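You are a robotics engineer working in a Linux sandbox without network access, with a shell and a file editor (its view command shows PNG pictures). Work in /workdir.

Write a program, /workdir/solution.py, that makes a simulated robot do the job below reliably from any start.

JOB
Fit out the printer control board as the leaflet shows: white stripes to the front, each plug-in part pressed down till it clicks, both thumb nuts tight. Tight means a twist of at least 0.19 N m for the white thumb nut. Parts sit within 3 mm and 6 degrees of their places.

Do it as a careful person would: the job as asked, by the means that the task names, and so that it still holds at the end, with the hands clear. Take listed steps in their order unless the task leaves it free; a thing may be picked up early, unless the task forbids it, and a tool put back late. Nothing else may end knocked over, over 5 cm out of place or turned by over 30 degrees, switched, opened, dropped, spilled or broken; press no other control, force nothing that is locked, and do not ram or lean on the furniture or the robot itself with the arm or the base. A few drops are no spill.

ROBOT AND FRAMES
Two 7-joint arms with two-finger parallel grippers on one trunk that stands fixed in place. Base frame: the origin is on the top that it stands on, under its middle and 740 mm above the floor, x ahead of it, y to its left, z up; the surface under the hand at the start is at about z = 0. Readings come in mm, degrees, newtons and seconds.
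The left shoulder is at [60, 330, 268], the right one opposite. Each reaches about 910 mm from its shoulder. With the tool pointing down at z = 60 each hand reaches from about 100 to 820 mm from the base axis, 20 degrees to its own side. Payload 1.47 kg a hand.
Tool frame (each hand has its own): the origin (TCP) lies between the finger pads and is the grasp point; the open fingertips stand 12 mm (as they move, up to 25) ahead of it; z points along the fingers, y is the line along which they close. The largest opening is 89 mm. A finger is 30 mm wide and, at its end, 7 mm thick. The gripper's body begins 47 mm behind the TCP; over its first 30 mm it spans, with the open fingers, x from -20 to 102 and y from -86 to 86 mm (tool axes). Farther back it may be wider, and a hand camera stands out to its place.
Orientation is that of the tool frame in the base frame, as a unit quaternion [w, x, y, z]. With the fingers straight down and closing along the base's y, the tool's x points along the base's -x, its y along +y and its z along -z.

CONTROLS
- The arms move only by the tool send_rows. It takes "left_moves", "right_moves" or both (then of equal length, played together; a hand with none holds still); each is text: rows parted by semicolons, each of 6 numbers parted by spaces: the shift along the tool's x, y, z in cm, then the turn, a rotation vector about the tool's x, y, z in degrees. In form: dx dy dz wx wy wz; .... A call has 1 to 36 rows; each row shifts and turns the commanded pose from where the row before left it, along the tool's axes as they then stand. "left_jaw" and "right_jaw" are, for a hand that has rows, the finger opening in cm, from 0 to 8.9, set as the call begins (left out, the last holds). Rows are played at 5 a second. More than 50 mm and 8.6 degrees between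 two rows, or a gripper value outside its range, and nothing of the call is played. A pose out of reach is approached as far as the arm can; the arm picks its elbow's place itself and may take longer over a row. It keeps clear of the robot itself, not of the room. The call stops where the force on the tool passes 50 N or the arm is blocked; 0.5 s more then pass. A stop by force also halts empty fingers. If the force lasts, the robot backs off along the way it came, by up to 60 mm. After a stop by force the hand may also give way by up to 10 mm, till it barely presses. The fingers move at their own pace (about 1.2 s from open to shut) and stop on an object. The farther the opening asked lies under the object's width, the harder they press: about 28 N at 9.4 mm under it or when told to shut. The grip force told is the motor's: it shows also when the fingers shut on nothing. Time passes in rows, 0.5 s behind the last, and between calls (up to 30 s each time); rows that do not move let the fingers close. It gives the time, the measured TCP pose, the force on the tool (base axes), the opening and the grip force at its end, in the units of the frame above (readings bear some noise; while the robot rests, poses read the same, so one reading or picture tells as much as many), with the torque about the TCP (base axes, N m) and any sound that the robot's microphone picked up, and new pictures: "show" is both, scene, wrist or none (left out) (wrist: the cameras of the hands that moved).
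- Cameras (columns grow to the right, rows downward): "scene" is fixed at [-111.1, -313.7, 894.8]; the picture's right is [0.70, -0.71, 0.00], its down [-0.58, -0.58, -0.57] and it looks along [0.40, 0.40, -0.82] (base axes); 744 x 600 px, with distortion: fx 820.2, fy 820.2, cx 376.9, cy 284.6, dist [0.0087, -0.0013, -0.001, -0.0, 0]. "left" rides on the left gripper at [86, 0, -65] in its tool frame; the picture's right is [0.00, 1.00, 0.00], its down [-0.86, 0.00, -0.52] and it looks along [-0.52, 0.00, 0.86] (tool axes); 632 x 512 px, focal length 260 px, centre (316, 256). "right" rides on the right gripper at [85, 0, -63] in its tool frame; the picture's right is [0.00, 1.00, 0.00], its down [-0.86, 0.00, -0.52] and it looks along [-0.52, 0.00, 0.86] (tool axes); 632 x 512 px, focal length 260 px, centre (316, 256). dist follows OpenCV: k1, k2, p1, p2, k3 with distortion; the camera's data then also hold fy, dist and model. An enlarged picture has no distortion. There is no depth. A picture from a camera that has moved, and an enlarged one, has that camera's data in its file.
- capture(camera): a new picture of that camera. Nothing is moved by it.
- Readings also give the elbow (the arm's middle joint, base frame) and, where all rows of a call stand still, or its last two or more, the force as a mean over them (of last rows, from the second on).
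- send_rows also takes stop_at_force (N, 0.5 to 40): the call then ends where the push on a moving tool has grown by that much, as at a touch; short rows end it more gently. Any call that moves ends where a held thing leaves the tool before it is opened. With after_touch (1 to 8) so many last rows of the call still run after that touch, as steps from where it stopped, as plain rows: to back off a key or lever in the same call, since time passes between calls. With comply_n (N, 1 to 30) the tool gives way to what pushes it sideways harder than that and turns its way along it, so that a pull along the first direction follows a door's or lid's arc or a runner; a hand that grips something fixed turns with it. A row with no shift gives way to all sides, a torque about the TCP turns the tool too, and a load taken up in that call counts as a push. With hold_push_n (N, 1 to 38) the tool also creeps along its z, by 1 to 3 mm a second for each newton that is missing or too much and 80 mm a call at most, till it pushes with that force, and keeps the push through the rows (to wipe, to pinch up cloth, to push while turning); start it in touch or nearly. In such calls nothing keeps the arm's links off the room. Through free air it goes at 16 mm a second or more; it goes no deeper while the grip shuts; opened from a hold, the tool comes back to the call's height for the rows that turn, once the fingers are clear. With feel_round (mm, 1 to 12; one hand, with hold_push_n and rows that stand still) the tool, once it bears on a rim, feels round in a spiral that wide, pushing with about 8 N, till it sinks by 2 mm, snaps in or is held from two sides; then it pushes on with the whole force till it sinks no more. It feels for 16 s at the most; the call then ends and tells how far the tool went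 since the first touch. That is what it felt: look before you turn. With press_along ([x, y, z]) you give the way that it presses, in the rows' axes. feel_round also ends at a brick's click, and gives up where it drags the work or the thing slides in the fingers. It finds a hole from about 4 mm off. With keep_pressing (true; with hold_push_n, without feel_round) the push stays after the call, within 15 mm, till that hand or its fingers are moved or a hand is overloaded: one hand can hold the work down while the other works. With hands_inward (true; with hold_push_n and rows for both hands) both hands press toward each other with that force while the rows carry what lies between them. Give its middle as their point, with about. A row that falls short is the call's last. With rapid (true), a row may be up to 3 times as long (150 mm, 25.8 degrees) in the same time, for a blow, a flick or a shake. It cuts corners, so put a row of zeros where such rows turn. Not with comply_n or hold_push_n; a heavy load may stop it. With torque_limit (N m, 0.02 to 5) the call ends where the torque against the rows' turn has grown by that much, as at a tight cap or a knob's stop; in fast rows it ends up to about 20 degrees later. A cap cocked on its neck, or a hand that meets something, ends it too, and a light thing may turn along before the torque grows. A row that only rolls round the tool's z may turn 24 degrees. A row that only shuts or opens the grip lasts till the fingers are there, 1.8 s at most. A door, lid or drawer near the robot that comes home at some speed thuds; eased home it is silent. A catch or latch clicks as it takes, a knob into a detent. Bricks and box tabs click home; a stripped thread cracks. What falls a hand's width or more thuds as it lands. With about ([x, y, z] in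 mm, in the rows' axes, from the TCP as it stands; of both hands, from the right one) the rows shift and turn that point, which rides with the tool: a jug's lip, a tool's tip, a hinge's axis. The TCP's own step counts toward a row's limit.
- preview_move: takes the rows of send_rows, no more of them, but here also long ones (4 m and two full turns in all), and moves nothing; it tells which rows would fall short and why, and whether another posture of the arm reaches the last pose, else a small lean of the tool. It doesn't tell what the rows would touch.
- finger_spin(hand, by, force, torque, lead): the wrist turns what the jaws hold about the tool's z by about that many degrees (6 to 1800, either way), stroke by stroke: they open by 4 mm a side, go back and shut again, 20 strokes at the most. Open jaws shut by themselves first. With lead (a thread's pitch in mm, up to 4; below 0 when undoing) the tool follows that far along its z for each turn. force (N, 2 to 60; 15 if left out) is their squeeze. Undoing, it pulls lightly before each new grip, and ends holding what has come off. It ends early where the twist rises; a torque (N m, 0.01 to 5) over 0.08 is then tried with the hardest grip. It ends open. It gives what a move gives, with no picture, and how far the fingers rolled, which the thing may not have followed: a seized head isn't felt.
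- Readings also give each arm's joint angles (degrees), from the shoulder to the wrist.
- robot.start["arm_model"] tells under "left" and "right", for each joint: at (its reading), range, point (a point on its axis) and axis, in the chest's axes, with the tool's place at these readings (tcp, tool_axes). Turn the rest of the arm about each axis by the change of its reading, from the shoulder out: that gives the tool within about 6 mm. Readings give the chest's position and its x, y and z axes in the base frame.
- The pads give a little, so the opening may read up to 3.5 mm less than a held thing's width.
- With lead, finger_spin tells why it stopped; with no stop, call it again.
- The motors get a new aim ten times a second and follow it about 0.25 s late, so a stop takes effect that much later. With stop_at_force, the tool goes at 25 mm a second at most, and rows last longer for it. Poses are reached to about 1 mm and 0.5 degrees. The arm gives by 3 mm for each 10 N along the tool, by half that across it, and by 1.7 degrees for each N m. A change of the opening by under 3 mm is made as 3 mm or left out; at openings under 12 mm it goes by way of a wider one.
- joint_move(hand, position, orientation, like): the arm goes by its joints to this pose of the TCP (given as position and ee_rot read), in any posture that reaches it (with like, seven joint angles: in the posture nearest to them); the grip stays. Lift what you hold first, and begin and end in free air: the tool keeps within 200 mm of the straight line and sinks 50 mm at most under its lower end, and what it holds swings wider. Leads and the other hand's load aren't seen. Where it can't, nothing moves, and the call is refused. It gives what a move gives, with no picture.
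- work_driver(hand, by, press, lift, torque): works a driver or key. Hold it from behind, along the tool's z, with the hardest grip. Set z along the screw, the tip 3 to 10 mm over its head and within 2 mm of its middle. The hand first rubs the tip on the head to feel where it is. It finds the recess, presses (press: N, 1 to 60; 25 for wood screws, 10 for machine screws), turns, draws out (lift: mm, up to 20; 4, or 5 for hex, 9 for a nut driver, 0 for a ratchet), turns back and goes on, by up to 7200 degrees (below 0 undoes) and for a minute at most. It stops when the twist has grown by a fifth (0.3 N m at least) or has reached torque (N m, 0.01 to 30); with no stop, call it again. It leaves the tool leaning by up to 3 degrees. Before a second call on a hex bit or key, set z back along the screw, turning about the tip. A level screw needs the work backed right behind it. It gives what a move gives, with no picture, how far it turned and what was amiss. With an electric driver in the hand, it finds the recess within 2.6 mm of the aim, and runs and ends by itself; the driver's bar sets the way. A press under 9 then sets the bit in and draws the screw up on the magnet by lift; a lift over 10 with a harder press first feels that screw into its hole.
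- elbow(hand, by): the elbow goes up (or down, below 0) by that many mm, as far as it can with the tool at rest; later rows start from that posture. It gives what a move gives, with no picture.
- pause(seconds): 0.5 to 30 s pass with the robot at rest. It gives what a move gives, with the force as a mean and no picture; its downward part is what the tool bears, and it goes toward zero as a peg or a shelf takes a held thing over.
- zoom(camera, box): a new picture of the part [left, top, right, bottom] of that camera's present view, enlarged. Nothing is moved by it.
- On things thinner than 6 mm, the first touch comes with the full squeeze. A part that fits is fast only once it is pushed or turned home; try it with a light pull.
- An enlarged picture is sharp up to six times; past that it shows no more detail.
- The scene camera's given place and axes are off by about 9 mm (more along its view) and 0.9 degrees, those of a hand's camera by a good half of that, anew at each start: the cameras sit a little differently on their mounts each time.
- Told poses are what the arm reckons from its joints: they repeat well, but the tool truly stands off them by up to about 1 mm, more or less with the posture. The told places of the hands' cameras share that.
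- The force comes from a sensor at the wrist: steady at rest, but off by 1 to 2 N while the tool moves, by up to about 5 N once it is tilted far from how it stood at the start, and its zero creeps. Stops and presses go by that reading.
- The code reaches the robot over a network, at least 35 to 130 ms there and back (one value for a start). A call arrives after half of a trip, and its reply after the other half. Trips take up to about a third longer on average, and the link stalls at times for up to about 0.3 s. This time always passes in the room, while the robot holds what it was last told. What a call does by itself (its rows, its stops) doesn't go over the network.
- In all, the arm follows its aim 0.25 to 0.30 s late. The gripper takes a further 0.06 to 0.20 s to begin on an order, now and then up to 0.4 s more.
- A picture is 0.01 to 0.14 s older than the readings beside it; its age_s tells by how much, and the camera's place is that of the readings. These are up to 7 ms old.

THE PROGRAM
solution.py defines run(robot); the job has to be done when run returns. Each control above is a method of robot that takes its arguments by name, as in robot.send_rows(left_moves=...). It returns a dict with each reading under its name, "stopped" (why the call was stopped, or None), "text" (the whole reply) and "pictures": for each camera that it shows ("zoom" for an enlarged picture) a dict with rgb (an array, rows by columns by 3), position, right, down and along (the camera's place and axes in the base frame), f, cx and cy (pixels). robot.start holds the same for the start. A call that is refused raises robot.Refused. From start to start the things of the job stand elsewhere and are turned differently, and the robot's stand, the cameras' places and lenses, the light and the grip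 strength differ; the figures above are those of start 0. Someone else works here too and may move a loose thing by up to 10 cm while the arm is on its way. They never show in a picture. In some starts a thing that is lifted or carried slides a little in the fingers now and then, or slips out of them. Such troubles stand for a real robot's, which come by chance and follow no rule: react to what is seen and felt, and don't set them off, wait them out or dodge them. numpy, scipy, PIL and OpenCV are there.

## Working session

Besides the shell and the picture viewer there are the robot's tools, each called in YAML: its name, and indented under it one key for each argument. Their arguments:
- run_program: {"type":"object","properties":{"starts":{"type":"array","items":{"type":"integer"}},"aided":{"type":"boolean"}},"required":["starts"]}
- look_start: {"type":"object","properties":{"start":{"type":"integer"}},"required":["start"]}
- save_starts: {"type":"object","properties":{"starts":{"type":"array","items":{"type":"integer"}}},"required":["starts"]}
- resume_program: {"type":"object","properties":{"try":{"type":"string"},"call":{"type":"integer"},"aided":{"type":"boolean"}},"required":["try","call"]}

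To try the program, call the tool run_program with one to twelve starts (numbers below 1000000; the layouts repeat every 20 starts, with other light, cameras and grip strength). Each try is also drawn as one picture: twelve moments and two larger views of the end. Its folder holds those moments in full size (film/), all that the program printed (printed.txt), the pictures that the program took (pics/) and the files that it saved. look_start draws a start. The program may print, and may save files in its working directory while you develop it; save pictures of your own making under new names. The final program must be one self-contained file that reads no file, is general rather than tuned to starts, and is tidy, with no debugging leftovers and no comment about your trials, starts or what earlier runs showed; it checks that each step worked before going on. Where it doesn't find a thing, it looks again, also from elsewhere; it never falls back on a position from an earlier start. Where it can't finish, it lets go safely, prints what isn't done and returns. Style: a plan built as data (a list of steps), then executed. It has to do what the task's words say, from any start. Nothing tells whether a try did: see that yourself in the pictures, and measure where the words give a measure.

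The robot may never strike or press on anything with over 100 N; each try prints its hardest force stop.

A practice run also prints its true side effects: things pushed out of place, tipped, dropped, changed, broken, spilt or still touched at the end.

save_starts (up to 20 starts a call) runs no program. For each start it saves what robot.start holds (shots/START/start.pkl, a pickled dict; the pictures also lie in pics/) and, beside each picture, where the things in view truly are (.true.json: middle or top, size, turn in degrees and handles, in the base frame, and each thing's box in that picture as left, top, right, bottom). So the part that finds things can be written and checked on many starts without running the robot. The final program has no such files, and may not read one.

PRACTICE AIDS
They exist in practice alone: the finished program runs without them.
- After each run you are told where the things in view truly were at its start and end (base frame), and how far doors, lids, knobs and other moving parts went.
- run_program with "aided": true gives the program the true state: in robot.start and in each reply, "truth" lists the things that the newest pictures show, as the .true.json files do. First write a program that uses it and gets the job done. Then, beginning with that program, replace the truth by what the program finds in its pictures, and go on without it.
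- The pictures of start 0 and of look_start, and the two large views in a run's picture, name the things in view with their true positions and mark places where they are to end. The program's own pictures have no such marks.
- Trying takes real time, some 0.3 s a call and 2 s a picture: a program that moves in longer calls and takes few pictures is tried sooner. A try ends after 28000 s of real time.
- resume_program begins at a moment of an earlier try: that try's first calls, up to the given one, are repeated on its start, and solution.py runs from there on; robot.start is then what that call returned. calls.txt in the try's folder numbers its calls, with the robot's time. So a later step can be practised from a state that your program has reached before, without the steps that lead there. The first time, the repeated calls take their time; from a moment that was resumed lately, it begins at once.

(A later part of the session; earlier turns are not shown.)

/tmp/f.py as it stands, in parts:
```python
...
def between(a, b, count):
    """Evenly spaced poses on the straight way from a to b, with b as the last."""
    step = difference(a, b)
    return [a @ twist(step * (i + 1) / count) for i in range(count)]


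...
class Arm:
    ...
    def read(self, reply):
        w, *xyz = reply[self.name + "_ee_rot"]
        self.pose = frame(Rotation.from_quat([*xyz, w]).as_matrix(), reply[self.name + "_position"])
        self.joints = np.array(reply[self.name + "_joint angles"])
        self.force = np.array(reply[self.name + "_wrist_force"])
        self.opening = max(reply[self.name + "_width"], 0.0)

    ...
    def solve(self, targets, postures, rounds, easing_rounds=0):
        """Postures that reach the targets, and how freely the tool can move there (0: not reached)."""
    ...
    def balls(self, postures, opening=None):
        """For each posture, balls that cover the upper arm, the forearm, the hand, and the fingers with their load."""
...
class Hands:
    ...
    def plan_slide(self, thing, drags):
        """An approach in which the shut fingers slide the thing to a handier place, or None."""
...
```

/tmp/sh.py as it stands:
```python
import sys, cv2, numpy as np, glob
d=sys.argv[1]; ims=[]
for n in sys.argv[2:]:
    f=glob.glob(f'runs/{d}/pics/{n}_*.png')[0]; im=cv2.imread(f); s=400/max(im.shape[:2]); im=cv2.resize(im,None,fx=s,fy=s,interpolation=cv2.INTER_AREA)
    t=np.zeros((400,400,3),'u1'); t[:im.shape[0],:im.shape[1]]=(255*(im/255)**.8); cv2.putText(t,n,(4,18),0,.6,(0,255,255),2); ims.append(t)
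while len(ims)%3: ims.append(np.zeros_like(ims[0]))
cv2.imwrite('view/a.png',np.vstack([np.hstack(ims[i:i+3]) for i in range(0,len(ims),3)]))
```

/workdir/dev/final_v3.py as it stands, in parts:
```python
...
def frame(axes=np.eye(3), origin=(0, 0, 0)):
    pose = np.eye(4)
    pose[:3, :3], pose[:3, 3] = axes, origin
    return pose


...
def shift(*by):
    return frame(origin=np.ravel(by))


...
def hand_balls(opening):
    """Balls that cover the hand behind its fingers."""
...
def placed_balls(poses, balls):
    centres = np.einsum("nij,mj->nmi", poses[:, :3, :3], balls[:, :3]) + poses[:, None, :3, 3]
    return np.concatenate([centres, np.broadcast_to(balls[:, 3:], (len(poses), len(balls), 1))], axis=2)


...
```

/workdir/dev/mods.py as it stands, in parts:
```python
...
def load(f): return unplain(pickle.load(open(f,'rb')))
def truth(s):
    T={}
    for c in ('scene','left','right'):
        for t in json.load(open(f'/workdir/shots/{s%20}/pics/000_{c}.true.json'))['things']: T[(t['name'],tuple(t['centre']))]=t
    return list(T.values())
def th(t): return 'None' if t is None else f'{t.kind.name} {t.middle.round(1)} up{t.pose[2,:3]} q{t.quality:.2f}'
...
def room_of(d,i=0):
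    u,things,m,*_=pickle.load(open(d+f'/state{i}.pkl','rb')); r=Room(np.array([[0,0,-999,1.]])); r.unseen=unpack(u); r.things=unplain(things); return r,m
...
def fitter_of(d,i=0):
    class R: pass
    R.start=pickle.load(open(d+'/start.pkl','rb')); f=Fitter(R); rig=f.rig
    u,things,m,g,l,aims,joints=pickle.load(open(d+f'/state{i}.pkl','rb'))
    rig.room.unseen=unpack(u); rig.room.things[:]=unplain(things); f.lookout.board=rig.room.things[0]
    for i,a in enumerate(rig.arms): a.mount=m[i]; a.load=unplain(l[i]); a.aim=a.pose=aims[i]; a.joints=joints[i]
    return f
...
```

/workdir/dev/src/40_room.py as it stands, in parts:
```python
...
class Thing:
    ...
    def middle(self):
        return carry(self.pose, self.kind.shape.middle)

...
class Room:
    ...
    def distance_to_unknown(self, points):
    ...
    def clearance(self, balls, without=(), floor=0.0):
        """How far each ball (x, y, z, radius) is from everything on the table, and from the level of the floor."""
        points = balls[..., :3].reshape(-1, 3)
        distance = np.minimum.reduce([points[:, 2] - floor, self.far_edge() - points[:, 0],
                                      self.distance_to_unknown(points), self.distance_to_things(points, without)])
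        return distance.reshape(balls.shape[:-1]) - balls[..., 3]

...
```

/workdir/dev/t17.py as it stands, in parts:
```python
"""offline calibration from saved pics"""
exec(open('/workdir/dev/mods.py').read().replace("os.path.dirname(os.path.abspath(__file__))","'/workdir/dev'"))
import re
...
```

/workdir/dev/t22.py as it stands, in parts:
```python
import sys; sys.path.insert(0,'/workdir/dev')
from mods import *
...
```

```bash
cd /workdir && python3 - <<'E'
import glob,json,numpy as np
pics=[j for j in sorted(glob.glob('runs/068_start82/pics/*.json'),key=lambda s:int(s.split('/')[-1].split('_')[0])) if not j.split('/')[-1].startswith('000')]
calls=[l.split() for l in open('runs/068_start82/calls.txt')]
it=iter(pics)
for c in calls:
    n=int(c[0])
    s=''
    if c[3] in('capture','zoom'):
        j=next(it); d=json.load(open(j)); s=j.split('/')[-1]+' '+str(np.round(d['position']))+str(np.round(d['along'],2))
    if 182<=n<=212: print(' '.join(c),s)
E
grep -n "def finger_balls" -A28 dev/src/*.py | head -90; grep -n "def hand_balls" -A20 dev/src/*.py; cat dev/x_debug.py
```

```text
182 250.9 s zoom 211_zoom.json [215. 376. 359.][ 0.5  -0.28 -0.82]
183 268.8 s send_rows 
184 270.8 s joint_move 
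185 273.9 s send_rows 
186 275.8 s send_rows 
187 277.5 s send_rows 
188 279.1 s send_rows 
189 280.7 s send_rows 
190 282.3 s send_rows 
191 284.0 s send_rows 
192 286.2 s send_rows 
193 288.2 s joint_move 
194 290.6 s send_rows 
195 292.5 s joint_move 
196 294.6 s joint_move 
197 296.4 s joint_move 
198 296.5 s capture 229_right.json [343. 208. 349.][ 0.18 -0.1  -0.98]
199 296.8 s zoom 230_zoom.json [344. 208. 349.][ 0.18 -0.1  -0.98]
200 300.3 s send_rows 
201 302.6 s joint_move 
202 304.7 s joint_move 
203 304.8 s capture 235_right.json [490. 200. 169.][-0.32 -0.11 -0.94]
204 305.0 s zoom 236_zoom.json [490. 200. 169.][-0.32 -0.11 -0.94]
205 309.1 s send_rows 
206 310.9 s send_rows 
207 312.3 s send_rows 
208 313.9 s send_rows 
209 313.9 s zoom 241_zoom.json [491. 200. 168.][-0.32 -0.11 -0.94]
210 316.5 s joint_move 
211 318.9 s joint_move 
212 321.9 s joint_move 
dev/src/30_catalogue.py:159:def finger_balls(opening):
dev/src/30_catalogue.py-160-    """Small balls (x, y, z, radius) that trace the skin of both fingers."""
dev/src/30_catalogue.py-161-    skin = [*itertools.product(np.linspace(-14.5, 14.5, 7), (1, 6), (-1, -5, -10, -17, -26)),
dev/src/30_catalogue.py-162-            *itertools.product((-7, 0, 7), (10, 13), (-9, -14, -20, -27))]
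dev/src/30_catalogue.py-163-    points = np.concatenate([carry(finger, skin) for finger in both_fingers(opening)])
dev/src/30_catalogue.py-164-    return np.c_[points, np.ones(len(points))]
dev/src/30_catalogue.py-165-
dev/src/30_catalogue.py-166-
dev/src/30_catalogue.py-167-def hand_balls(opening):
dev/src/30_catalogue.py-168-    """Balls that cover the hand behind its fingers."""
dev/src/30_catalogue.py-169-    half, tip = opening / 2, tip_reach(opening)
dev/src/30_catalogue.py-170-    sides = [(0, half + 10, tip - 42, 17), (0, half + 29, tip - 62, 16), (0, half / 2 + 35, -68, 20),
dev/src/30_catalogue.py-171-             (0, 28, -65, 28), (0, 22, -100, 36)]
dev/src/30_catalogue.py-172-    middle = [(0, 0, -65, 28), (0, 0, -135, 48), (0, 0, -175, 45), (-46, 0, -97, 26), (92, 0, -75, 26),
dev/src/30_catalogue.py-173-              (66, 0, -103, 20), (0, 0, -215, 50), (0, 0, -260, 55)]
dev/src/30_catalogue.py-174-    return np.r_[sides, np.multiply(sides, (1, -1, 1, 1)), middle]
dev/src/30_catalogue.py:167:def hand_balls(opening):
dev/src/30_catalogue.py-168-    """Balls that cover the hand behind its fingers."""
dev/src/30_catalogue.py-169-    half, tip = opening / 2, tip_reach(opening)
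dev/src/30_catalogue.py-170-    sides = [(0, half + 10, tip - 42, 17), (0, half + 29, tip - 62, 16), (0, half / 2 + 35, -68, 20),
dev/src/30_catalogue.py-171-             (0, 28, -65, 28), (0, 22, -100, 36)]
dev/src/30_catalogue.py-172-    middle = [(0, 0, -65, 28), (0, 0, -135, 48), (0, 0, -175, 45), (-46, 0, -97, 26), (92, 0, -75, 26),
dev/src/30_catalogue.py-173-              (66, 0, -103, 20), (0, 0, -215, 50), (0, 0, -260, 55)]
dev/src/30_catalogue.py-174-    return np.r_[sides, np.multiply(sides, (1, -1, 1, 1)), middle]
import sys, traceback
import pickle as _pk, time as _tm, os as _os, traceback as _tb
np.set_printoptions(precision=2,suppress=True,linewidth=200)
_LOG=open('log.txt','w',buffering=1); _N=[0,0.0,0]; _os.makedirs('dump',exist_ok=True)
np.set_printoptions(legacy="1.25")
def log(*a): print(f'[{_N[0]} {_N[1]:.0f}s]',*a,file=_LOG)
def _plain(o):
    if isinstance(o,View): return ('View',cv2.imencode('.jpg',o.rgb,[cv2.IMWRITE_JPEG_QUALITY,97,cv2.IMWRITE_JPEG_SAMPLING_FACTOR,cv2.IMWRITE_JPEG_SAMPLING_FACTOR_444])[1],o.focal,o.centre,o.tool,o.pose,o.gains)
    if isinstance(o,Kind): return ('Kind',o.name)
    if isinstance(o,Thing): return ('Thing',o.kind.name,o.pose,o.quality,o.fixed)
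    if isinstance(o,Shape):
        for k in (*KINDS,BOARD):
            if k.shape is o: return ('ShapeOf',k.name)
        return ('Shape',[tuple(s) for s in o.solids],2)
    if isinstance(o,(list,tuple)): return [_plain(x) for x in o]
    if isinstance(o,dict): return {k:_plain(v) for k,v in o.items()}
    return o
def dump(tag,*o):
    _N[2]+=1; n=f'{_N[2]:03d}_{tag}'; _pk.dump(_plain(o),open(f'dump/{n}.pkl','wb')); return n[:3]
def _r(x): return float(round(x,2))
def _th(t): return 'None' if t is None else f'{t.kind.name} {t.middle.round(1)} up{t.pose[2,:3]} q{t.quality:.2f}'
_recognise=recognise
def recognise(shots,kinds,point,*a):
    t=_recognise(shots,kinds,point,*a); log('  rec',dump('rec',shots[0][0],t,shots[0][1],kinds,point,[a[0](point,kinds[0])],shots[1:],a[1:]),len(shots),point[:2].round(),'->',_th(t)); return t
_init=Trouble.__init__
def _tinit(self,*a): _init(self,*a); log('TROUBLE',*a)
Trouble.__init__=_tinit
def _unplain(o):
    KN={k.name:k for k in (*KINDS,BOARD)}
    if isinstance(o,tuple) and o[0]=='Thing': return Thing(KN[o[1]],o[2],o[3],fixed=o[4])
    if isinstance(o,list): return [_unplain(x) for x in o]
    return o
def _save(rig,name):
    _pk.dump((np.packbits(rig.room.unseen),_plain(rig.room.things),[a.mount for a in rig.arms],[a.gains for a in rig.arms],[_plain(a.load) for a in rig.arms],[a.aim for a in rig.arms],[a.joints for a in rig.arms]),open(name,'wb'))
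def mark(fitter,i):
    _save(fitter.rig,f'state{i}.pkl'); log('=====',i,PLAN[i].kind.name if i<len(PLAN) else 'END','cpu',round(_tm.process_time()),'real',round(_tm.time()-_T0))
_T0=_tm.time()
def _restore(robot,name):
    now=robot.start; d=name.split('/')[0]; robot.start=_pk.load(open(f'/workdir/runs/{d}/start.pkl','rb')); _pk.dump(robot.start,open('start.pkl','wb')); fitter=Fitter(robot); rig=fitter.rig
    u,things,m,g,l,aims,*_=_pk.load(open('/workdir/runs/'+name,'rb'))
    rig.room.unseen=(np.unpackbits(u).reshape(-1,220,48)>0)[-125:].copy(); rig.room.things[:]=_unplain(things); fitter.lookout.board=rig.room.things[0]
    for i,a in enumerate(rig.arms): a.read(now); a.mount=m[i]; a.gains=g[i]; a.load=_unplain(l[i]); a.aim=aims[i]
    return fitter
class _Counted:
    def __init__(s,robot,n=0): s.r=robot; _N[0]=n; s.last=s.start=robot.start; s.Refused=robot.Refused
    def __getattr__(s,k):
        def f(**a):
            _N[0]+=1
            try: r=getattr(s.r,k)(**a)
            except s.Refused as e:
                _N[0]-=1; h=a.get('hand'); o={'left':'right','right':'left'}.get(h); R=lambda v:np.round(v).astype(int)
                log('REFUSED',k,str(e)[:60],*((h,R(s.last[h+'_joint angles']),R(a['like']),R(s.last[h+'_position']),R(a['position']),'other',R(s.last[o+'_joint angles'])) if k=='joint_move' else ())); raise
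            if 'left_position' in r: s.last=r
            _N[1]=r.get('clock',_N[1])
            if k not in ('zoom','capture'):
                extra=[l for l in r['text'].split('\n') if l and not l.startswith(('left_','right_','chest','clock','left joints allow','right joints allow'))]
                if extra or r['stopped']: log('    reply',k,r['stopped'],'|',' / '.join(extra)[:400])
            return r
        return f
_run=run
def run(robot):
    _pk.dump(robot.start,open('start.pkl','wb'))
    try: _run(_Counted(robot))
    except Exception: log('CRASH',_tb.format_exc()[-900:]); print('CRASH')
def _resume(robot,TRY,STEP,CALL,only=None,lost=None):
    try:
        robot=_Counted(robot,CALL); fitter=_restore(robot,f'{TRY}/state{STEP}.pkl')
        if lost:
            for a in fitter.rig.arms: a.aim=a.pose
            k=PLAN[STEP].kind; fitter.room.things.remove(fitter.lookout.loose(k)[0]); fitter.room.last_seen[k]=fitter.rig.arms[lost=='right'].pose[:3,3]*(1,1,0)
        for i in only or range(STEP,len(PLAN)):
            step=PLAN[i]; mark(fitter,i); fitter.persist(step.action,fitter,step.kind,sum(l[:2]==step[:2] for l in PLAN[i:]),step.place,attempts=12)
        mark(fitter,i+1); fitter.withdraw(); print('ok')
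    except Exception: log('CRASH',_tb.format_exc()[-700:]); print('stopped')
```

```bash
cd /workdir && ls runs/*/state0.pkl | tail -40 | tr '\n' ' '; ls shots | head -30 | tr '\n' ' '; python3 - <<'E'
import json,glob
for f in glob.glob('/workdir/shots/2/pics/*true.json'):
    d=json.load(open(f))
    for t in (d if isinstance(d,list) else d.get('things',d)):
        if 'spool' in str(t): print(f.split('/')[-1],t)
E
cat dev/mods.py; cat dev/src/60_lookout.py | sed -n 1,200p
```

```text
runs/032_start19/state0.pkl runs/040_start15/state0.pkl runs/040_start16/state0.pkl runs/040_start17/state0.pkl runs/040_start20/state0.pkl runs/040_start21/state0.pkl runs/040_start22/state0.pkl runs/041_start23/state0.pkl runs/041_start24/state0.pkl runs/041_start25/state0.pkl runs/041_start26/state0.pkl runs/041_start27/state0.pkl runs/041_start40/state0.pkl runs/043_start24/state0.pkl runs/044_start28/state0.pkl runs/044_start29/state0.pkl runs/044_start30/state0.pkl runs/044_start31/state0.pkl runs/044_start32/state0.pkl runs/044_start33/state0.pkl runs/048_start34/state0.pkl runs/048_start35/state0.pkl runs/048_start36/state0.pkl runs/048_start37/state0.pkl runs/048_start38/state0.pkl runs/048_start39/state0.pkl runs/051_start41/state0.pkl runs/051_start42/state0.pkl runs/051_start43/state0.pkl runs/051_start44/state0.pkl runs/051_start45/state0.pkl runs/051_start46/state0.pkl runs/052_start47/state0.pkl runs/052_start48/state0.pkl runs/052_start49/state0.pkl runs/052_start50/state0.pkl runs/052_start51/state0.pkl runs/052_start52/state0.pkl runs/064_start71/state0.pkl runs/064_start74/state0.pkl 0 1 10 11 12 13 14 15 16 17 18 19 2 3 4 5 6 7 8 9 000_scene.true.json {'name': 'teal filament spool', 'centre': [315.0, 285.0, 84.0], 'size': [160.0, 160.0, 56.0], 'yaw': 0.0, 'tilt': 90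, 'foot_top_z': [4.0, 164.0], 'box': [103, 229, 184, 351]}
000_right.true.json {'name': 'teal filament spool', 'centre': [315.0, 285.0, 84.0], 'size': [160.0, 160.0, 56.0], 'yaw': 0.0, 'tilt': 90, 'foot_top_z': [4.0, 164.0]}
000_left.true.json {'name': 'teal filament spool', 'centre': [315.0, 285.0, 84.0], 'size': [160.0, 160.0, 56.0], 'yaw': 0.0, 'tilt': 90, 'foot_top_z': [4.0, 164.0], 'box': [503, 0, 632, 93]}
import glob,os
_d=os.path.dirname(os.path.abspath(__file__))
for _f in sorted(glob.glob(_d+'/src/*.py')): exec(compile(open(_f).read(),_f,'exec'))
import pickle,time,json,sys
np.set_printoptions(precision=2,suppress=True,linewidth=200)
def draw(view,shape,placing,others=(),reach=.6,k=1,gamma=.7,im=None):
    if im is None:
        im=np.clip((view.rgb*view.gains/255.)**gamma*255,0,255).astype('u1'); im=cv2.resize(im,None,fx=k,fy=k,interpolation=cv2.INTER_CUBIC)
    o=outline_of(view,shape,placing,others)
    if len(o.points)>5:
        f,c=seek_edges(view,o,reach); e=np.abs(((f-o.pixels)*o.normals).sum(1))*o.scale
        for p,cc,ee,s in zip(o.pixels,c,e,o.scale):
            cv2.circle(im,tuple((((p+.5)*k-.5)*16).astype(int)),16,(0,255,255) if cc>0 and ee<.12+s else (255,255,0) if cc>0 else (255,0,255),-1,cv2.LINE_AA,4)
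    return im
def sheet(ims,cols,name='view/a.png',sc=1):
    if sc!=1: ims=[cv2.resize(i,None,fx=sc,fy=sc,interpolation=cv2.INTER_AREA) for i in ims]
    h=max(i.shape[0] for i in ims); w=max(i.shape[1] for i in ims); M=np.zeros((h*((len(ims)+cols-1)//cols),w*cols,3),'u1')
    for n,i in enumerate(ims): M[n//cols*h:n//cols*h+i.shape[0],n%cols*w:n%cols*w+i.shape[1]]=i
    cv2.imwrite(name,M[...,::-1])
def fit_dims(make,dims,free,sights,sigmas,reaches,values=None,dsig=1.0):
    """sights: (view, placing(values), others). Also fits the named dims."""
    sigmas=np.asarray(sigmas,float); n=len(sigmas); values=np.zeros(n) if values is None else values.copy(); dims=dict(dims); d0=np.array([dims[k] for k in free])
    for reach in reaches:
        shape=make(**dims); alt=[make(**{**dims,k:dims[k]+.01}) for k in free]; E=[];J=[];W=[];G=[]
        for view,placing,others in sights:
            T=placing(values); o=outline_of(view,shape,T,others)
            if len(o.points)<6: continue
            f,c=seek_edges(view,o,reach)
            er=lambda T,pts:((view.pixels(carry(T,pts))-f)*o.normals).sum(1)*o.scale
            e=er(T,o.points); cols=[]
            for s in np.eye(n)*.01:
                T2=placing(values+s); cols.append(er(T2,o.points)-e if np.abs(T2-T).max()>0 else 0*e)
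            cols+=[er(T,a.edge_points(o.edges,o.shares,o.outward))-e for a in alt]
            E.append(e);J.append(np.array(cols).T/.01);W.append(c*min(1,200/len(c)));G.append(o.scale)
        E,J,W,G=map(np.concatenate,(E,J,W,G)); sg=np.r_[sigmas,np.full(len(free),dsig)]; cur=np.r_[values,np.array([dims[k] for k in free])-d0]; step=0*cur
        for cut in (1.5,1.2,1,.8,.6,.6,.6):
            w=np.clip(1-((E+J@step)/np.maximum(cut*reach,1.2*G))**2,0,1)**2*W/(.06+.3*G+.1*reach)**2
            N=J.T@(J*w[:,None])+np.diag(sg**-2.); step=-np.linalg.solve(N,J.T@(w*E)+cur/sg**2)
        values+=step[:n]
        for k,s in zip(free,step[n:]): dims[k]+=s
    r=E+J@step; sd=np.sqrt(np.diag(np.linalg.inv(N)))[n:]
    print('support',np.mean((np.abs(r)<.12+G)&(W>0)).round(2),'med',np.median(np.abs(r[W>0])).round(3))
    print(', '.join(f'{k}={dims[k]:.2f}'+(f'(±{s:.2f})' if s>.06 else '') for k,s in zip(free,sd)))
    return dims,values
KN={k.name:k for k in (*KINDS,BOARD)}
def unplain(o):
    if isinstance(o,tuple):
        if o[0]=='View':
            v=View(dict(rgb=cv2.imdecode(o[1],1),f=o[2],cx=o[3][0]+.5,cy=o[3][1]+.5),o[4],inverse(o[4])@o[5],o[6] if len(o)>6 else 1.25); return v
        if o[0]=='Kind': return KN[o[1]]
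        if o[0]=='Thing': return Thing(KN[o[1]],o[2],o[3],fixed=o[4])
        if o[0]=='ShapeOf': return KN[o[1]].shape
        if o[0]=='Shape':
            sol=[Solid(*s) for s in o[1]]
            if len(o)<3: sol=[s._replace(paint=s.paint+(s.paint>=7)) for s in sol]
            return Shape(sol)
    if isinstance(o,list): return [unplain(x) for x in o]
    if isinstance(o,dict): return {k:unplain(v) for k,v in o.items()}
    return o
def load(f): return unplain(pickle.load(open(f,'rb')))
def truth(s):
    T={}
    for c in ('scene','left','right'):
        for t in json.load(open(f'/workdir/shots/{s%20}/pics/000_{c}.true.json'))['things']: T[(t['name'],tuple(t['centre']))]=t
    return list(T.values())
def th(t): return 'None' if t is None else f'{t.kind.name} {t.middle.round(1)} up{t.pose[2,:3]} q{t.quality:.2f}'
def unpack(u): return (np.unpackbits(u).reshape(-1,220,48)>0)[-125:].copy()
def room_of(d,i=0):
    u,things,m,*_=pickle.load(open(d+f'/state{i}.pkl','rb')); r=Room(np.array([[0,0,-999,1.]])); r.unseen=unpack(u); r.things=unplain(things); return r,m
def room_map(r,k=3):
    r.distance_to_unknown(np.zeros((1,3))); H=(r.blocked*(np.arange(r.COUNTS[2])+1)).max(2)*6
    im=cv2.applyColorMap((H*255//300).astype('u1'),cv2.COLORMAP_TURBO)[...,::-1].copy(); im[H==0]=200
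    im=cv2.resize(im,None,fx=k,fy=k,interpolation=cv2.INTER_NEAREST)
    for t in r.things:
        p=((carry(t.pose,t.kind.shape.corners)-r.CORNER)/6+.5)[:,1::-1]*k; cv2.polylines(im,[cv2.convexHull(p.astype('i4'))],True,PAINTS[t.kind.colours.split()[0]],1)
    return im[::-1,::-1]
def log(*a): print(*a)
def dump(*a): return ''
def fitter_of(d,i=0):
    class R: pass
    R.start=pickle.load(open(d+'/start.pkl','rb')); f=Fitter(R); rig=f.rig
    u,things,m,g,l,aims,joints=pickle.load(open(d+f'/state{i}.pkl','rb'))
    rig.room.unseen=unpack(u); rig.room.things[:]=unplain(things); f.lookout.board=rig.room.things[0]
    for i,a in enumerate(rig.arms): a.mount=m[i]; a.load=unplain(l[i]); a.aim=a.pose=aims[i]; a.joints=joints[i]
    return f
def why(rig,t,grips,top=6):
    r=rig.room; n=0; print(th(t))
    rows=[]
    for g in grips:
        tool=t.pose@g.tool; lean=angle_between(tool[:3,2],-Z)
        if lean<42: rows.append((max(finger_room(r,tool,g.width,gap,[t]) for gap in (6,3)),lean,g,tool))
    for f,lean,g,tool in sorted(rows,key=lambda x:-x[0])[:top]:
        print(' ',round(lean),carry(g.tool,(0,0,25.4)),'contact',round(g.contact),'fingers',round(f,1),'hand',[float(r.clearance(placed_balls((tool@shift(0,0,-h))[None],hand_balls(g.width+12))).min().round()) for h in (0,60)],
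          [[round(float(a.cost),1) for a in rig.approaches(arm,[[tool@shift(0,0,-60),tool]],0,g.width+12,rig.other(arm).column)] for arm in rig.arms])


# ---------------------------------------------------------------- looking round

STATIONS = ((480, 100), (150, 120), (240, 340), (490, 350), (660, 130))
Overview = namedtuple("Overview", "arm view hidden table light")


def cube_round(point, half_side):
    return np.array(list(itertools.product((-1, 1), repeat=3))) * half_side + point


def mount_from_fingers(arm, view):
    """The camera's mount, from where the open fingers show in its picture."""
    sight = Sight(view, fingers_shape(arm.opening), lambda values: inverse(arm.mount @ twist(values)))
    fit = fit_edges([sight], (8, 8, 8, 0.1, 0.1, 0.3), (15, 12, 8, 5, 3, 2, 1, 0.7))
    return arm.mount @ twist(fit.values * (fit.support() > 0.4))


class Lookout:
    """Keeps the room's list of things true to what the hands' cameras see."""

    def __init__(self, rig):
        self.rig, self.room = rig, rig.room
        self.board = None
        self.room.open_up(lambda points: gap_between(as_balls(points)[:, None], rig.stand[rig.stand[:, 2] < 330]) < 44)

    def others(self, arm, view, point, without=()):
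        """The known shapes that may hide a point or show behind it, each with its placing in the view."""
        near = [(thing.kind.shape, thing.pose) for thing in self.room.things
                if thing not in without and thing.distance(point[None])[0] < 50]
        near += [(fingers_shape(hand.opening), hand.pose) for hand in self.rig.arms
                 if hand is arm or np.linalg.norm(hand.pose[:3, 3] - point) < 100]
        return [(shape, inverse(view.pose) @ pose) for shape, pose in near]

    def overview(self, arm):
        """A whole picture and what its pixels show. It also sets the camera's colour balance."""
        view = self.rig.look(arm)
        other = self.rig.other(arm)
        links = np.r_[arm.column, other.column, arm.balls(arm.joints[None])[0][0]] - (0, 0, 0, MARGIN)
        links = np.r_[MAST, links, other.body()[len(other.column):]]
        behind = [thing for thing in self.room.things
                  if thing.fixed or gap_between(as_balls(np.linspace(view.pose[:3, 3], thing.middle, 20)), links) < 0]
        hidden = ball_silhouettes(view, links) & ~self.room.silhouettes(view, behind)
        hidden |= grown(silhouette(view, fingers_shape(arm.opening).solids, arm.pose), 5)
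        hidden[int(view.project(carry(arm.pose, (22, 0, -32)))[1]):] = True
        table = self.room.bare_table(view, hidden)
        if table.mean() > 0.05:
            arm.gains = PAINTS["table"] / np.median(view.rgb[table], axis=0)
            view = View(view.picture, arm.pose, arm.mount, arm.gains)
        return Overview(arm, view, hidden, table, table_light(view, table))

    def study(self, overview, kinds, point, known=None):
        """The thing of one of these kinds at a point, from an enlarged picture and those of a known thing; or None."""
        column, row = np.clip(overview.view.project(point), 0, overview.view.size - 1).astype(int)
        half_side = max(kind.shape.radius for kind in kinds) * 0.7 + 10
        view = self.rig.zoom(overview.arm, cube_round(point, half_side), overview.light[row, column])
        if view is None:
            return None
        shots = [Shot(view, self.others(overview.arm, view, point, without=[known]))]
        thing = recognise(shots + list(known.shots[:2] if known else ()), kinds, point, self.room.ground, known)
        if known and known.shots and not (thing and thing.quality > SURE):
            fresh = recognise(shots, kinds, point, self.room.ground, known)
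            thing = max(thing, fresh, key=lambda found: found.quality if found else 0)
        return thing if thing and thing.quality > LIKELY else None

    def review(self, overview, is_wanted):
        """Forgets the things that are gone from their places, and studies anew those that are wanted or unsure."""
        view, seen = overview.view, []
        for thing in [thing for thing in self.room.things if not thing.fixed]:
            outline = silhouette(view, thing.kind.shape.solids, thing.pose)
            in_view = outline.sum() >= 20 and view.shows(view.project(thing.middle), 10)
            if thing not in self.room.things or not in_view or overview.hidden[outline].mean() > 0.3:
                continue
            if overview.table[outline].mean() > 0.5:
                self.room.forget(thing)
            elif is_wanted(thing):
                again = self.study(overview, lookalikes(thing.kind), thing.middle, thing)
                if again:
                    vars(thing).update(vars(again))
                    self.room.note(thing)
                    seen.append(thing)
                elif thing.is_raised():
                    self.room.forget(thing)
                elif len(thing.shots) < 2:
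                    thing.quality *= 0.8
        return seen

    def discover(self, overview, within, sought):
        """Studies the spots of colour that no known thing explains; on flat things, only those like the kind sought."""
        view, tried, flat = overview.view, [], self.room.flat_things()
        masks, ground = paint_masks(view, overview.light), overview.table.copy()
        for thing in flat:
            solids = thing.kind.shape.solids
            whole = silhouette(view, solids, thing.pose)
            ground |= whole
            for name, mask in masks.items():
                alike = [solid for solid in solids if solid.paint in map(PAINT.get, SPOT_PAINTS[name])]
                is_sought = sought and sought.colours.startswith(name)
                mask &= ~grown(silhouette(view, alike, thing.pose) if is_sought else whole, 3)
        while True:
            new = ~grown(self.room.silhouettes(view, flat) | overview.hidden, 3)
            spots = spots_in(view, {name: mask & new for name, mask in masks.items()}, ground)
            spot = next((spot for spot in spots if kinds_like(spot) and within(spot.point)
                         and all(np.linalg.norm(spot.point - point) > 12 for point in tried)), None)
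            if spot is None:
                return
            tried.append(spot.point)
            thing = self.study(overview, kinds_like(spot), spot.point)
            if thing:
                self.room.note(thing)

    def clear_up(self, overview):
        """Frees the space in front of the table and of known things that show their colours, and close round these."""
        room, (_, view, hidden, table, light) = self.room, overview
        unconfirmed = [thing for thing in room.things if len(thing.shots) == 1 and not thing.fixed]
        for name, mask in paint_masks(view, light).items():
            unlike = [thing for thing in room.things if name not in thing.kind.colours]
            table = table | mask & room.silhouettes(view, unconfirmed + unlike)
        room.carve(view, table & ~hidden)
        room.carve(view, grown(room.silhouettes(view, unconfirmed), 7) & ~hidden,
                   lambda points: room.distance_to_things(points, unconfirmed) < 20)

    def scan(self, arm, centre, radius, is_wanted=Thing.is_doubtful, sought=None):
        """Takes in what the camera sees within a radius of the centre. Returns the known things that it saw anew."""
        def within(point):
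            return np.linalg.norm((point - centre)[:2]) < radius

        overview = self.overview(arm)
        seen = self.review(overview, lambda thing: within(thing.middle) and is_wanted(thing))
        self.discover(overview, within, sought)
        self.clear_up(overview)
        return [thing for thing in seen if thing in self.room.things]

    def tour(self, offset=(0, 0)):
        """Takes each camera over its half of the table, and yields its arm at each station."""
        for arm in self.rig.arms:
            self.rig.step_aside(self.rig.other(arm))
            for x, y in np.add(STATIONS, offset):
                station = np.array([min(x, self.room.far_edge() - 80), y * arm.side, 470])
                if self.rig.go_to_any(arm, viewpoints(arm, station, 0)):
                    yield arm

    def find_board(self):
        for arm in itertools.chain(self.rig.arms, self.tour(), self.tour((-40, -60))):
            _, view, hidden, table, light = overview = self.overview(arm)
            self.room.carve(view, table)
            for spot in spots_in(view, {"red": grown(paint_masks(view, light)["red"] & ~hidden, 3)}, table):
                board = 130 < spot.length < 210 and self.study(overview, [BOARD], spot.point)
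                if board:
                    return Thing(BOARD, shift(*board.pose[:2, 3], 0) @ turn(Z, heading(board.pose[:3, 0])), fixed=True)
        raise Trouble("the board is nowhere to be seen")

    def calibrate(self):
        """Finds the board, and how the cameras truly sit, from pictures of the board and of the fingers."""
        rig, arms = self.rig, self.rig.arms
        for arm in arms:
            rig.glide(arm, shift(0, 0, max(400 - arm.pose[2, 3], 0)) @ arm.pose, pace=45, opening=WIDEST)
            arm.mount = mount_from_fingers(arm, rig.look(arm))
        self.board = board = self.find_board()
        self.room.things = [board]
        sights, sigmas = [], [3, 3, 3, 0.6, 0.6, 0.6] * 2 + [10, 10, 1, 0.1, 0.1, 3] + [0.15, 0.15, 0.3, 2, 2, 2] * 2

        def add_sights(arm, first):
            own = 6 * arms.index(arm)
            view = rig.zoom(arm, carry(board.pose, BOARD.shape.corners[:8]))
            overview = self.overview(arm)
            self.room.carve(overview.view, overview.table)
            sights.append(Sight(overview.view, fingers_shape(arm.opening), lambda values: inverse(
                arm.mount @ twist(values[own:][:6])) @ about(Z * 5, twist(values[18 + own:][:6]))))
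            sights.append(Sight(view, BOARD.shape, lambda values: inverse(
                shift(values[first:][:3]) @ view.pose @ twist(values[own:][:6])) @ board.pose @ twist(values[12:18])))
            sigmas.extend([0.3] * 3)

        for arm in arms:
            rig.step_aside(rig.other(arm))
            for bearing in (-85, 0, 85):
                if rig.go_to_any(arm, viewpoints(arm, board.middle, 450, 20, (bearing - 20, bearing, bearing + 20))):
                    add_sights(arm, len(sigmas))
        fit = max((fit_edges(sights, sigmas, np.geomspace(reach, 0.7, 22)) for reach in (18, 11)), key=Fit.support)
        log("calib", fit.values[:30].reshape(-1, 6), fit.values[30:], fit.support())
        if fit.support() < 0.65:
            raise Trouble("the cameras could not be calibrated on the board")
        for index, arm in enumerate(arms):
            arm.mount = arm.mount @ twist(fit.values[6 * index:][:6])
        board.pose = board.pose @ twist(fit.values[12:18])

    def survey(self):
        for arm in self.tour():
            self.scan(arm, np.clip(carry(arm.pose, arm.mount[:3, 3]) - X * 30, -270, (400, 270, 0)), 230)

    def circle(self, point):
        """Takes a camera round a point, and yields its arm at each place from which it looks at the point."""
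        rig = self.rig
        for slant, bearing in ((12, 0), (28, 180), (28, 90), (28, 270), (35, 0)):
            strokes = [[pose] for distance in (340, 420)
                       for pose in viewpoints(rig.arms[0], point, distance, slant, bearing + np.array((-30, 0, 30)))]
            free_arms = [arm for arm in rig.arms if not arm.load]
            approach = rig.best_approach(free_arms, strokes, np.repeat((0, 1.5), 3), WIDEST)
            if approach:
```

```bash
cd /workdir && cat > /tmp/spool.py <<'E'
exec(open('/workdir/dev/mods.py').read().replace("os.path.dirname(os.path.abspath(__file__))","'/workdir/dev'"))
ims=[]
for d in sorted(glob.glob('runs/04[0148]_start*')+glob.glob('runs/05[12]_start*')):
    if not os.path.exists(d+'/state0.pkl'): continue
    s=int(d.split('start')[1]); sp=[t for t in truth(s) if t['name']=='teal filament spool']
    if not sp: continue
    c=np.array(sp[0]['centre']); out=[]
    for i in (0,3):
        if not os.path.exists(d+f'/state{i}.pkl'): continue
        r,_=room_of(d,i)
        a=np.radians(np.arange(0,360,10)); 
        for side in(-1,1):
            rim=c+np.c_[80*np.cos(a),np.full(len(a),side*28),80*np.sin(a)]; rim=rim[rim[:,2]>25]
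            dd=r.distance_to_unknown(rim); k=dd.argmax(); out.append(f'{dd.max():4.0f}@{(rim[k]-c).round()[[0,2]]}')
    print(d[5:],*out)
E
python3 /tmp/spool.py
```

```text
040_start15   -1@[-61. -51.]   23@[ 75. -27.]    2@[ 75. -27.]   23@[ 75. -27.]
040_start16    4@[ 79. -14.]    4@[79. 14.]    4@[ 79. -14.]    4@[79. 14.]
040_start17    2@[-80.   0.]    7@[ 69. -40.]    2@[-80.   0.]    7@[ 69. -40.]
040_start21   -1@[61. 51.]   -1@[-40.  69.]   -1@[61. 51.]   -1@[-40.  69.]
040_start22    4@[-75.  27.]    3@[-75.  27.]    4@[-75.  27.]    3@[-75.  27.]
041_start23    3@[79. 14.]    3@[-51.  61.]    3@[79. 14.]    3@[-51.  61.]
041_start24    2@[ 79. -14.]    2@[ 79. -14.]
041_start25   -1@[61. 51.]   -3@[61. 51.]   -1@[61. 51.]   -3@[61. 51.]
041_start26    3@[-69.  40.]    2@[-51.  61.]    3@[-69.  40.]    3@[-51.  61.]
041_start27   -1@[61. 51.]   -1@[61. 51.]   -1@[61. 51.]   -1@[61. 51.]
044_start28   -3@[75. 27.]    2@[-51.  61.]   -3@[75. 27.]    2@[-51.  61.]
044_start29    3@[ 79. -14.]    3@[-80.   0.]    3@[ 79. -14.]    3@[-80.   0.]
044_start30    3@[-80.   0.]    3@[-51.  61.]    3@[-80.   0.]    3@[-51.  61.]
044_start31    3@[79. 14.]    2@[79. 14.]    3@[79. 14.]    2@[79. 14.]
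044_start33    2@[-79. -14.]    3@[-61.  51.]    4@[-80.   0.]    5@[-75.  27.]
048_start34   -1@[61. 51.]   -1@[61. 51.]    3@[-51.  61.]   -1@[61. 51.]
048_start35    4@[-79.  14.]    4@[-79.  14.]    4@[-79.  14.]    4@[-79.  14.]
048_start36   -3@[61. 51.]   -1@[61. 51.]   -3@[61. 51.]   -1@[61. 51.]
048_start37    4@[ 79. -14.]   -1@[-40.  69.]    4@[ 79. -14.]   -1@[-40.  69.]
048_start38   -1@[61. 51.]    3@[-69.  40.]   -1@[61. 51.]    3@[-69.  40.]
048_start39    3@[-69. -40.]   -3@[61. 51.]    3@[-69. -40.]   -3@[61. 51.]
051_start41   -1@[61. 51.]    2@[-75.  27.]    3@[-51.  61.]    2@[-75.  27.]
051_start42    2@[79. 14.]    2@[79. 14.]    2@[79. 14.]    2@[79. 14.]
051_start43    6@[-79.  14.]    4@[-79.  14.]    6@[-79.  14.]    4@[-79.  14.]
051_start44    2@[79. 14.]    4@[-75.  27.]    2@[61. 51.]    4@[-75.  27.]
051_start45    2@[-80.   0.]    3@[-51.  61.]    2@[-80.   0.]    3@[-51.  61.]
051_start46    2@[-80.   0.]    3@[-80.   0.]    2@[-80.   0.]    3@[-80.   0.]
052_start47    2@[-80.   0.]    3@[-51.  61.]    3@[-69.  40.]    3@[-51.  61.]
052_start48    3@[-79.  14.]    3@[-69.  40.]    3@[61. 51.]    3@[-69.  40.]
052_start49    3@[-69. -40.]    3@[-80.   0.]    3@[-51.  61.]    3@[-51.  61.]
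052_start50    3@[-80.   0.]    3@[-51.  61.]    3@[-80.   0.]    3@[-51.  61.]
052_start51   -3@[75. 27.]    2@[-51.  61.]   -3@[75. 27.]    2@[-51.  61.]
```

```bash
cd /workdir && cat > /tmp/spool2.py <<'E'
exec(open('/workdir/dev/mods.py').read().replace("os.path.dirname(os.path.abspath(__file__))","'/workdir/dev'"))
def spool_gap(b,c):
    p=b[...,:3]-c; r=np.hypot(p[...,0],p[...,2])-80; h=np.abs(p[...,1])-28
    return (np.hypot(np.maximum(r,0),np.maximum(h,0))+np.minimum(np.maximum(r,h),0)-b[...,3])
c=np.array((315,285,84))
for d in ('runs/051_start42','runs/040_start22'):
    f=fitter_of(d,0); H=f.hands; rig=f.rig
    t=min((t for t in rig.room.things if 'green' in t.kind.name),key=lambda t:np.linalg.norm(t.middle[:2]-(462,207)))
    print(d,th(t))
    for misses in (0,1,2):
      for drags in (True,False):
        H.misses=misses; t0=time.time(); a=H.plan_slide(t,drags)
        if not a: print(' none',misses,drags); continue
        tool,end=a.poses[1],a.poses[-1]; ps=between(tool,end,12); q=a.posture[None]; g=[];m=[]
        for p in [tool]+ps:
            q,_=a.arm.solve(p[None],q,8); b=a.arm.balls(q,0); g.append(min(spool_gap(b[2],c).min(),spool_gap(b[1],c).min()+12)); m.append(rig.room.clearance(b[2]).min())
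        print(' ',misses,drags,a.arm.name,(end-tool)[:3,3].round(),tool[:3,2],round(a.cost,1),'true',np.round(g).astype(int),'model',round(min(m)),round(time.time()-t0,1),'s')
E
python3 /tmp/spool2.py
```

```text
runs/051_start42 green driver [462.6 207.4   7.3] up[ 0.98  0.   -0.2 ] q0.74
  0 True right [-57. -33.   0.] [ 0.18  0.18 -0.97] 1.9 true [29 27 26 25 25 26 27 29 31 33 36 39 41] model 20 3.4 s
  0 False left [-57. -33.   0.] [-0.    0.26 -0.97] 2.9 true [48 47 45 44 43 43 40 35 31 26 22 17 13] model 10 8.0 s
  1 True left [18. 31.  0.] [ 0.  0. -1.] 1.7 true [37 36 35 34 34 33 33 33 33 33 33 33 34] model 14 3.0 s
  1 False left [-57. -33.   0.] [-0.    0.26 -0.97] 2.9 true [48 47 45 44 43 43 40 35 31 26 22 17 13] model 10 7.5 s
  2 True left [11. 41.  0.] [ 0.  0. -1.] 1.6 true [37 35 33 31 30 28 27 26 26 25 25 25 25] model 22 2.9 s
  2 False left [-57. -33.   0.] [-0.    0.26 -0.97] 2.9 true [48 47 45 44 43 43 40 35 31 26 22 17 13] model 10 7.3 s
runs/040_start22 green driver [460.9 208.7   7.3] up[ 0.98  0.   -0.2 ] q0.69
  0 True left [-109.  -63.    0.] [ 0.  0. -1.] 1.7 true [35 34 34 27 22 18 17 17 20 24 29 34 39] model 14 3.9 s
  0 False left [-109.  -63.    0.] [ 0.    0.26 -0.97] 3.3 true [52 51 51 48 44 40 39 39 40 43 48 53 58] model 6 9.7 s
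  1 True left [-42. -42.   0.] [ 0.    0.26 -0.97] 1.8 true [42 45 48 48 48 48 48 49 50 51 53 55 57] model 21 3.0 s
  1 False left [-42. -42.   0.] [ 0.    0.26 -0.97] 2.8 true [40 40 39 40 40 41 41 37 34 30 27 24 20] model 12 7.1 s
  2 True left [21. 21.  0.] [ 0.  0. -1.] 1.8 true [35 34 34 34 34 35 35 35 36 36 37 38 39] model 13 2.8 s
  2 False left [42. 24.  0.] [ 0.    0.26 -0.97] 2.9 true [23 26 29 33 36 39 41 41 41 42 43 44 45] model 11 6.6 s
```

```bash
cd /workdir && cat > solution.py <<'E'
import pickle
def run(robot):
    s=robot.start
    for k in ('left_position','left_ee_rot','left_joint angles','left_wrist_force','right_position','right_joint angles'): print(k,s[k])
    for c in ('scene','left','right'): robot.capture(camera=c)
E
```

```text
(no output)
```

resume_program:
  try: "068_start82"
  call: 186

```text
start 82: the program ran to its end; ended at 276 s after 3 calls; force stops 0; side effects: none; picture: runs/069_start82/film.png
truly, at the start (base frame, mm): orange fan bridge middle [425.0, -70.0, 8.0], turned -90.0 degrees; green motor driver middle [462.0, 207.0, 7.0], turned 148.0 degrees; green motor driver middle [164.0, 40.0, 7.0], turned 7.0 degrees; green motor driver middle [373.0, -41.0, 7.0], turned 85.0 degrees; purple motor driver middle [262.0, 148.0, 7.0], turned 103.0 degrees; purple motor driver middle [260.0, 53.0, 7.0], turned 116.0 degrees; blue radio module middle [388.0, 119.0, 7.0], turned -52.0 degrees; red fuse middle [179.0, -300.0, 3.0], turned -83.0 degrees; blue fuse middle [377.0, -141.0, 3.0], turned 58.0 degrees; wide terminal block middle [159.0, -115.0, 6.0], turned -164.0 degrees; narrow terminal block middle [223.0, -154.0, 6.0], turned 27.0 degrees; white thumb nut middle [413.0, -209.0,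 8.0], turned 45.0 degrees; white thumb nut middle [359.0, -362.0, 8.0], turned 81.0 degrees; teal filament spool middle [315.0, 285.0, 84.0], turned 0.0 degrees; leaflet middle [584.0, -70.0, 133.0], turned -90.0 degrees; white plug holder middle [240.0, -270.0, 5.0], turned -90.0 degrees
truly, at the end (base frame, mm): orange fan bridge middle [425.0, -70.0, 8.0], turned -90.0 degrees; green motor driver middle [425.0, 247.0, 7.0], turned 170.0 degrees; green motor driver middle [195.0, 125.0, 7.0], turned 45.0 degrees; green motor driver middle [373.0, -41.0, 7.0], turned 85.0 degrees; purple motor driver middle [260.0, 53.0, 7.0], turned 116.0 degrees; blue radio module middle [388.0, 119.0, 7.0], turned -52.0 degrees; red fuse middle [179.0, -300.0, 3.0], turned -83.0 degrees; blue fuse middle [377.0, -141.0, 3.0], turned 58.0 degrees; wide terminal block middle [159.0, -115.0, 6.0], turned -164.0 degrees; narrow terminal block middle [223.0, -154.0, 6.0], turned 27.0 degrees; white thumb nut middle [413.0, -209.0, 8.0], turned 45.0 degrees; white thumb nut middle [359.0, -362.0, 8.0], turned 81.0 degrees; grey spool chock middle [315.0, 285.0, 11.0], turned -90.0 degrees; teal filament spool middle [315.0, 285.0, 84.0], turned 0.0 degrees; ball bearing middle [358.0, 385.0, 15.0], turned -90.0 degrees; grey bearing holder middle [295.0, 385.0, 8.0], turned -90.0 degrees
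left_position [433.7, 278.4, 28.4]
left_ee_rot [-0.093, 0.7, 0.702, -0.093]
left_joint angles [5.1, 14.3, 1.9, 134.4, 1.9, 46.3, 95.7]
left_wrist_force [0.4, -0.2, 0.2]
right_position [330.9, -449.3, 400.3]
right_joint angles [15.8, -38.0, -24.2, 117.8, -14.8, 97.3, 54.3]
```

```bash
cd /workdir && cp dev/final_v3.py solution.py && cat > /tmp/spool3.py <<'E'
exec(open('/tmp/spool2.py').read().split("for d in")[0])
tool=frame(Rotation.from_quat([0.7,0.702,-0.093,-0.093]).as_matrix(),(433.7,278.4,28.4)); print(tool)
hb=hand_balls(0)
for d in ('runs/051_start42','runs/040_start22'):
  r,_=room_of(d,0)
  for dy in range(0,90,10):
    b=placed_balls((shift(0,-dy,0)@tool)[None],hb)[0]; g=spool_gap(b,c); print(dy,round(g.min()),hb[g.argmin()],b[g.argmin()].round(),'model',round(r.clearance(b).min()))
E
python3 /tmp/spool3.py; python3 /tmp/sh.py 069_start82 000 001 002 003; ls runs/069_start82/pics
```

```text
[[ -0.     0.97  -0.26 433.7 ]
 [  1.     0.    -0.   278.4 ]
 [  0.    -0.26  -0.97  28.4 ]
 [  0.     0.     0.     1.  ]]
0 2 [  0. -28. -65.  28.] [424. 278.  98.  28.] model -2
10 2 [  0. -28. -65.  28.] [424. 268.  98.  28.] model -5
20 2 [  0. -28. -65.  28.] [424. 258.  98.  28.] model -6
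30 3 [  0. -28. -65.  28.] [424. 248.  98.  28.] model -6
40 7 [  0. -28. -65.  28.] [424. 238.  98.  28.] model -8
50 13 [  0. -28. -65.  28.] [424. 228.  98.  28.] model -9
60 21 [  0. -28. -65.  28.] [424. 218.  98.  28.] model -8
70 29 [  0. -28. -65.  28.] [424. 208.  98.  28.] model -6
80 33 [ 92.   0. -75.  26.] [453. 290. 101.  26.] model -5
0 2 [  0. -28. -65.  28.] [424. 278.  98.  28.] model -4
10 2 [  0. -28. -65.  28.] [424. 268.  98.  28.] model -6
20 2 [  0. -28. -65.  28.] [424. 258.  98.  28.] model -9
30 3 [  0. -28. -65.  28.] [424. 248.  98.  28.] model -11
40 7 [  0. -28. -65.  28.] [424. 238.  98.  28.] model -10
50 13 [  0. -28. -65.  28.] [424. 228.  98.  28.] model -8
60 21 [  0. -28. -65.  28.] [424. 218.  98.  28.] model -6
70 29 [  0. -28. -65.  28.] [424. 208.  98.  28.] model -6
80 33 [ 92.   0. -75.  26.] [453. 290. 101.  26.] model -5
218_scene.json
218_scene.png
219_left.json
219_left.png
220_right.json
220_right.pngTraceback (most recent call last):
  File "/tmp/sh.py", line 4, in <module>
    f=glob.glob(f'runs/{d}/pics/{n}_*.png')[0]; im=cv2.imread(f); s=400/max(im.shape[:2]); im=cv2.resize(im,None,fx=s,fy=s,interpolation=cv2.INTER_AREA)
      ~~~~~~~~~~~~~~~~~~~~~~~~~~~~~~~~~~~~~^^^
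IndexError: list index out of range
```

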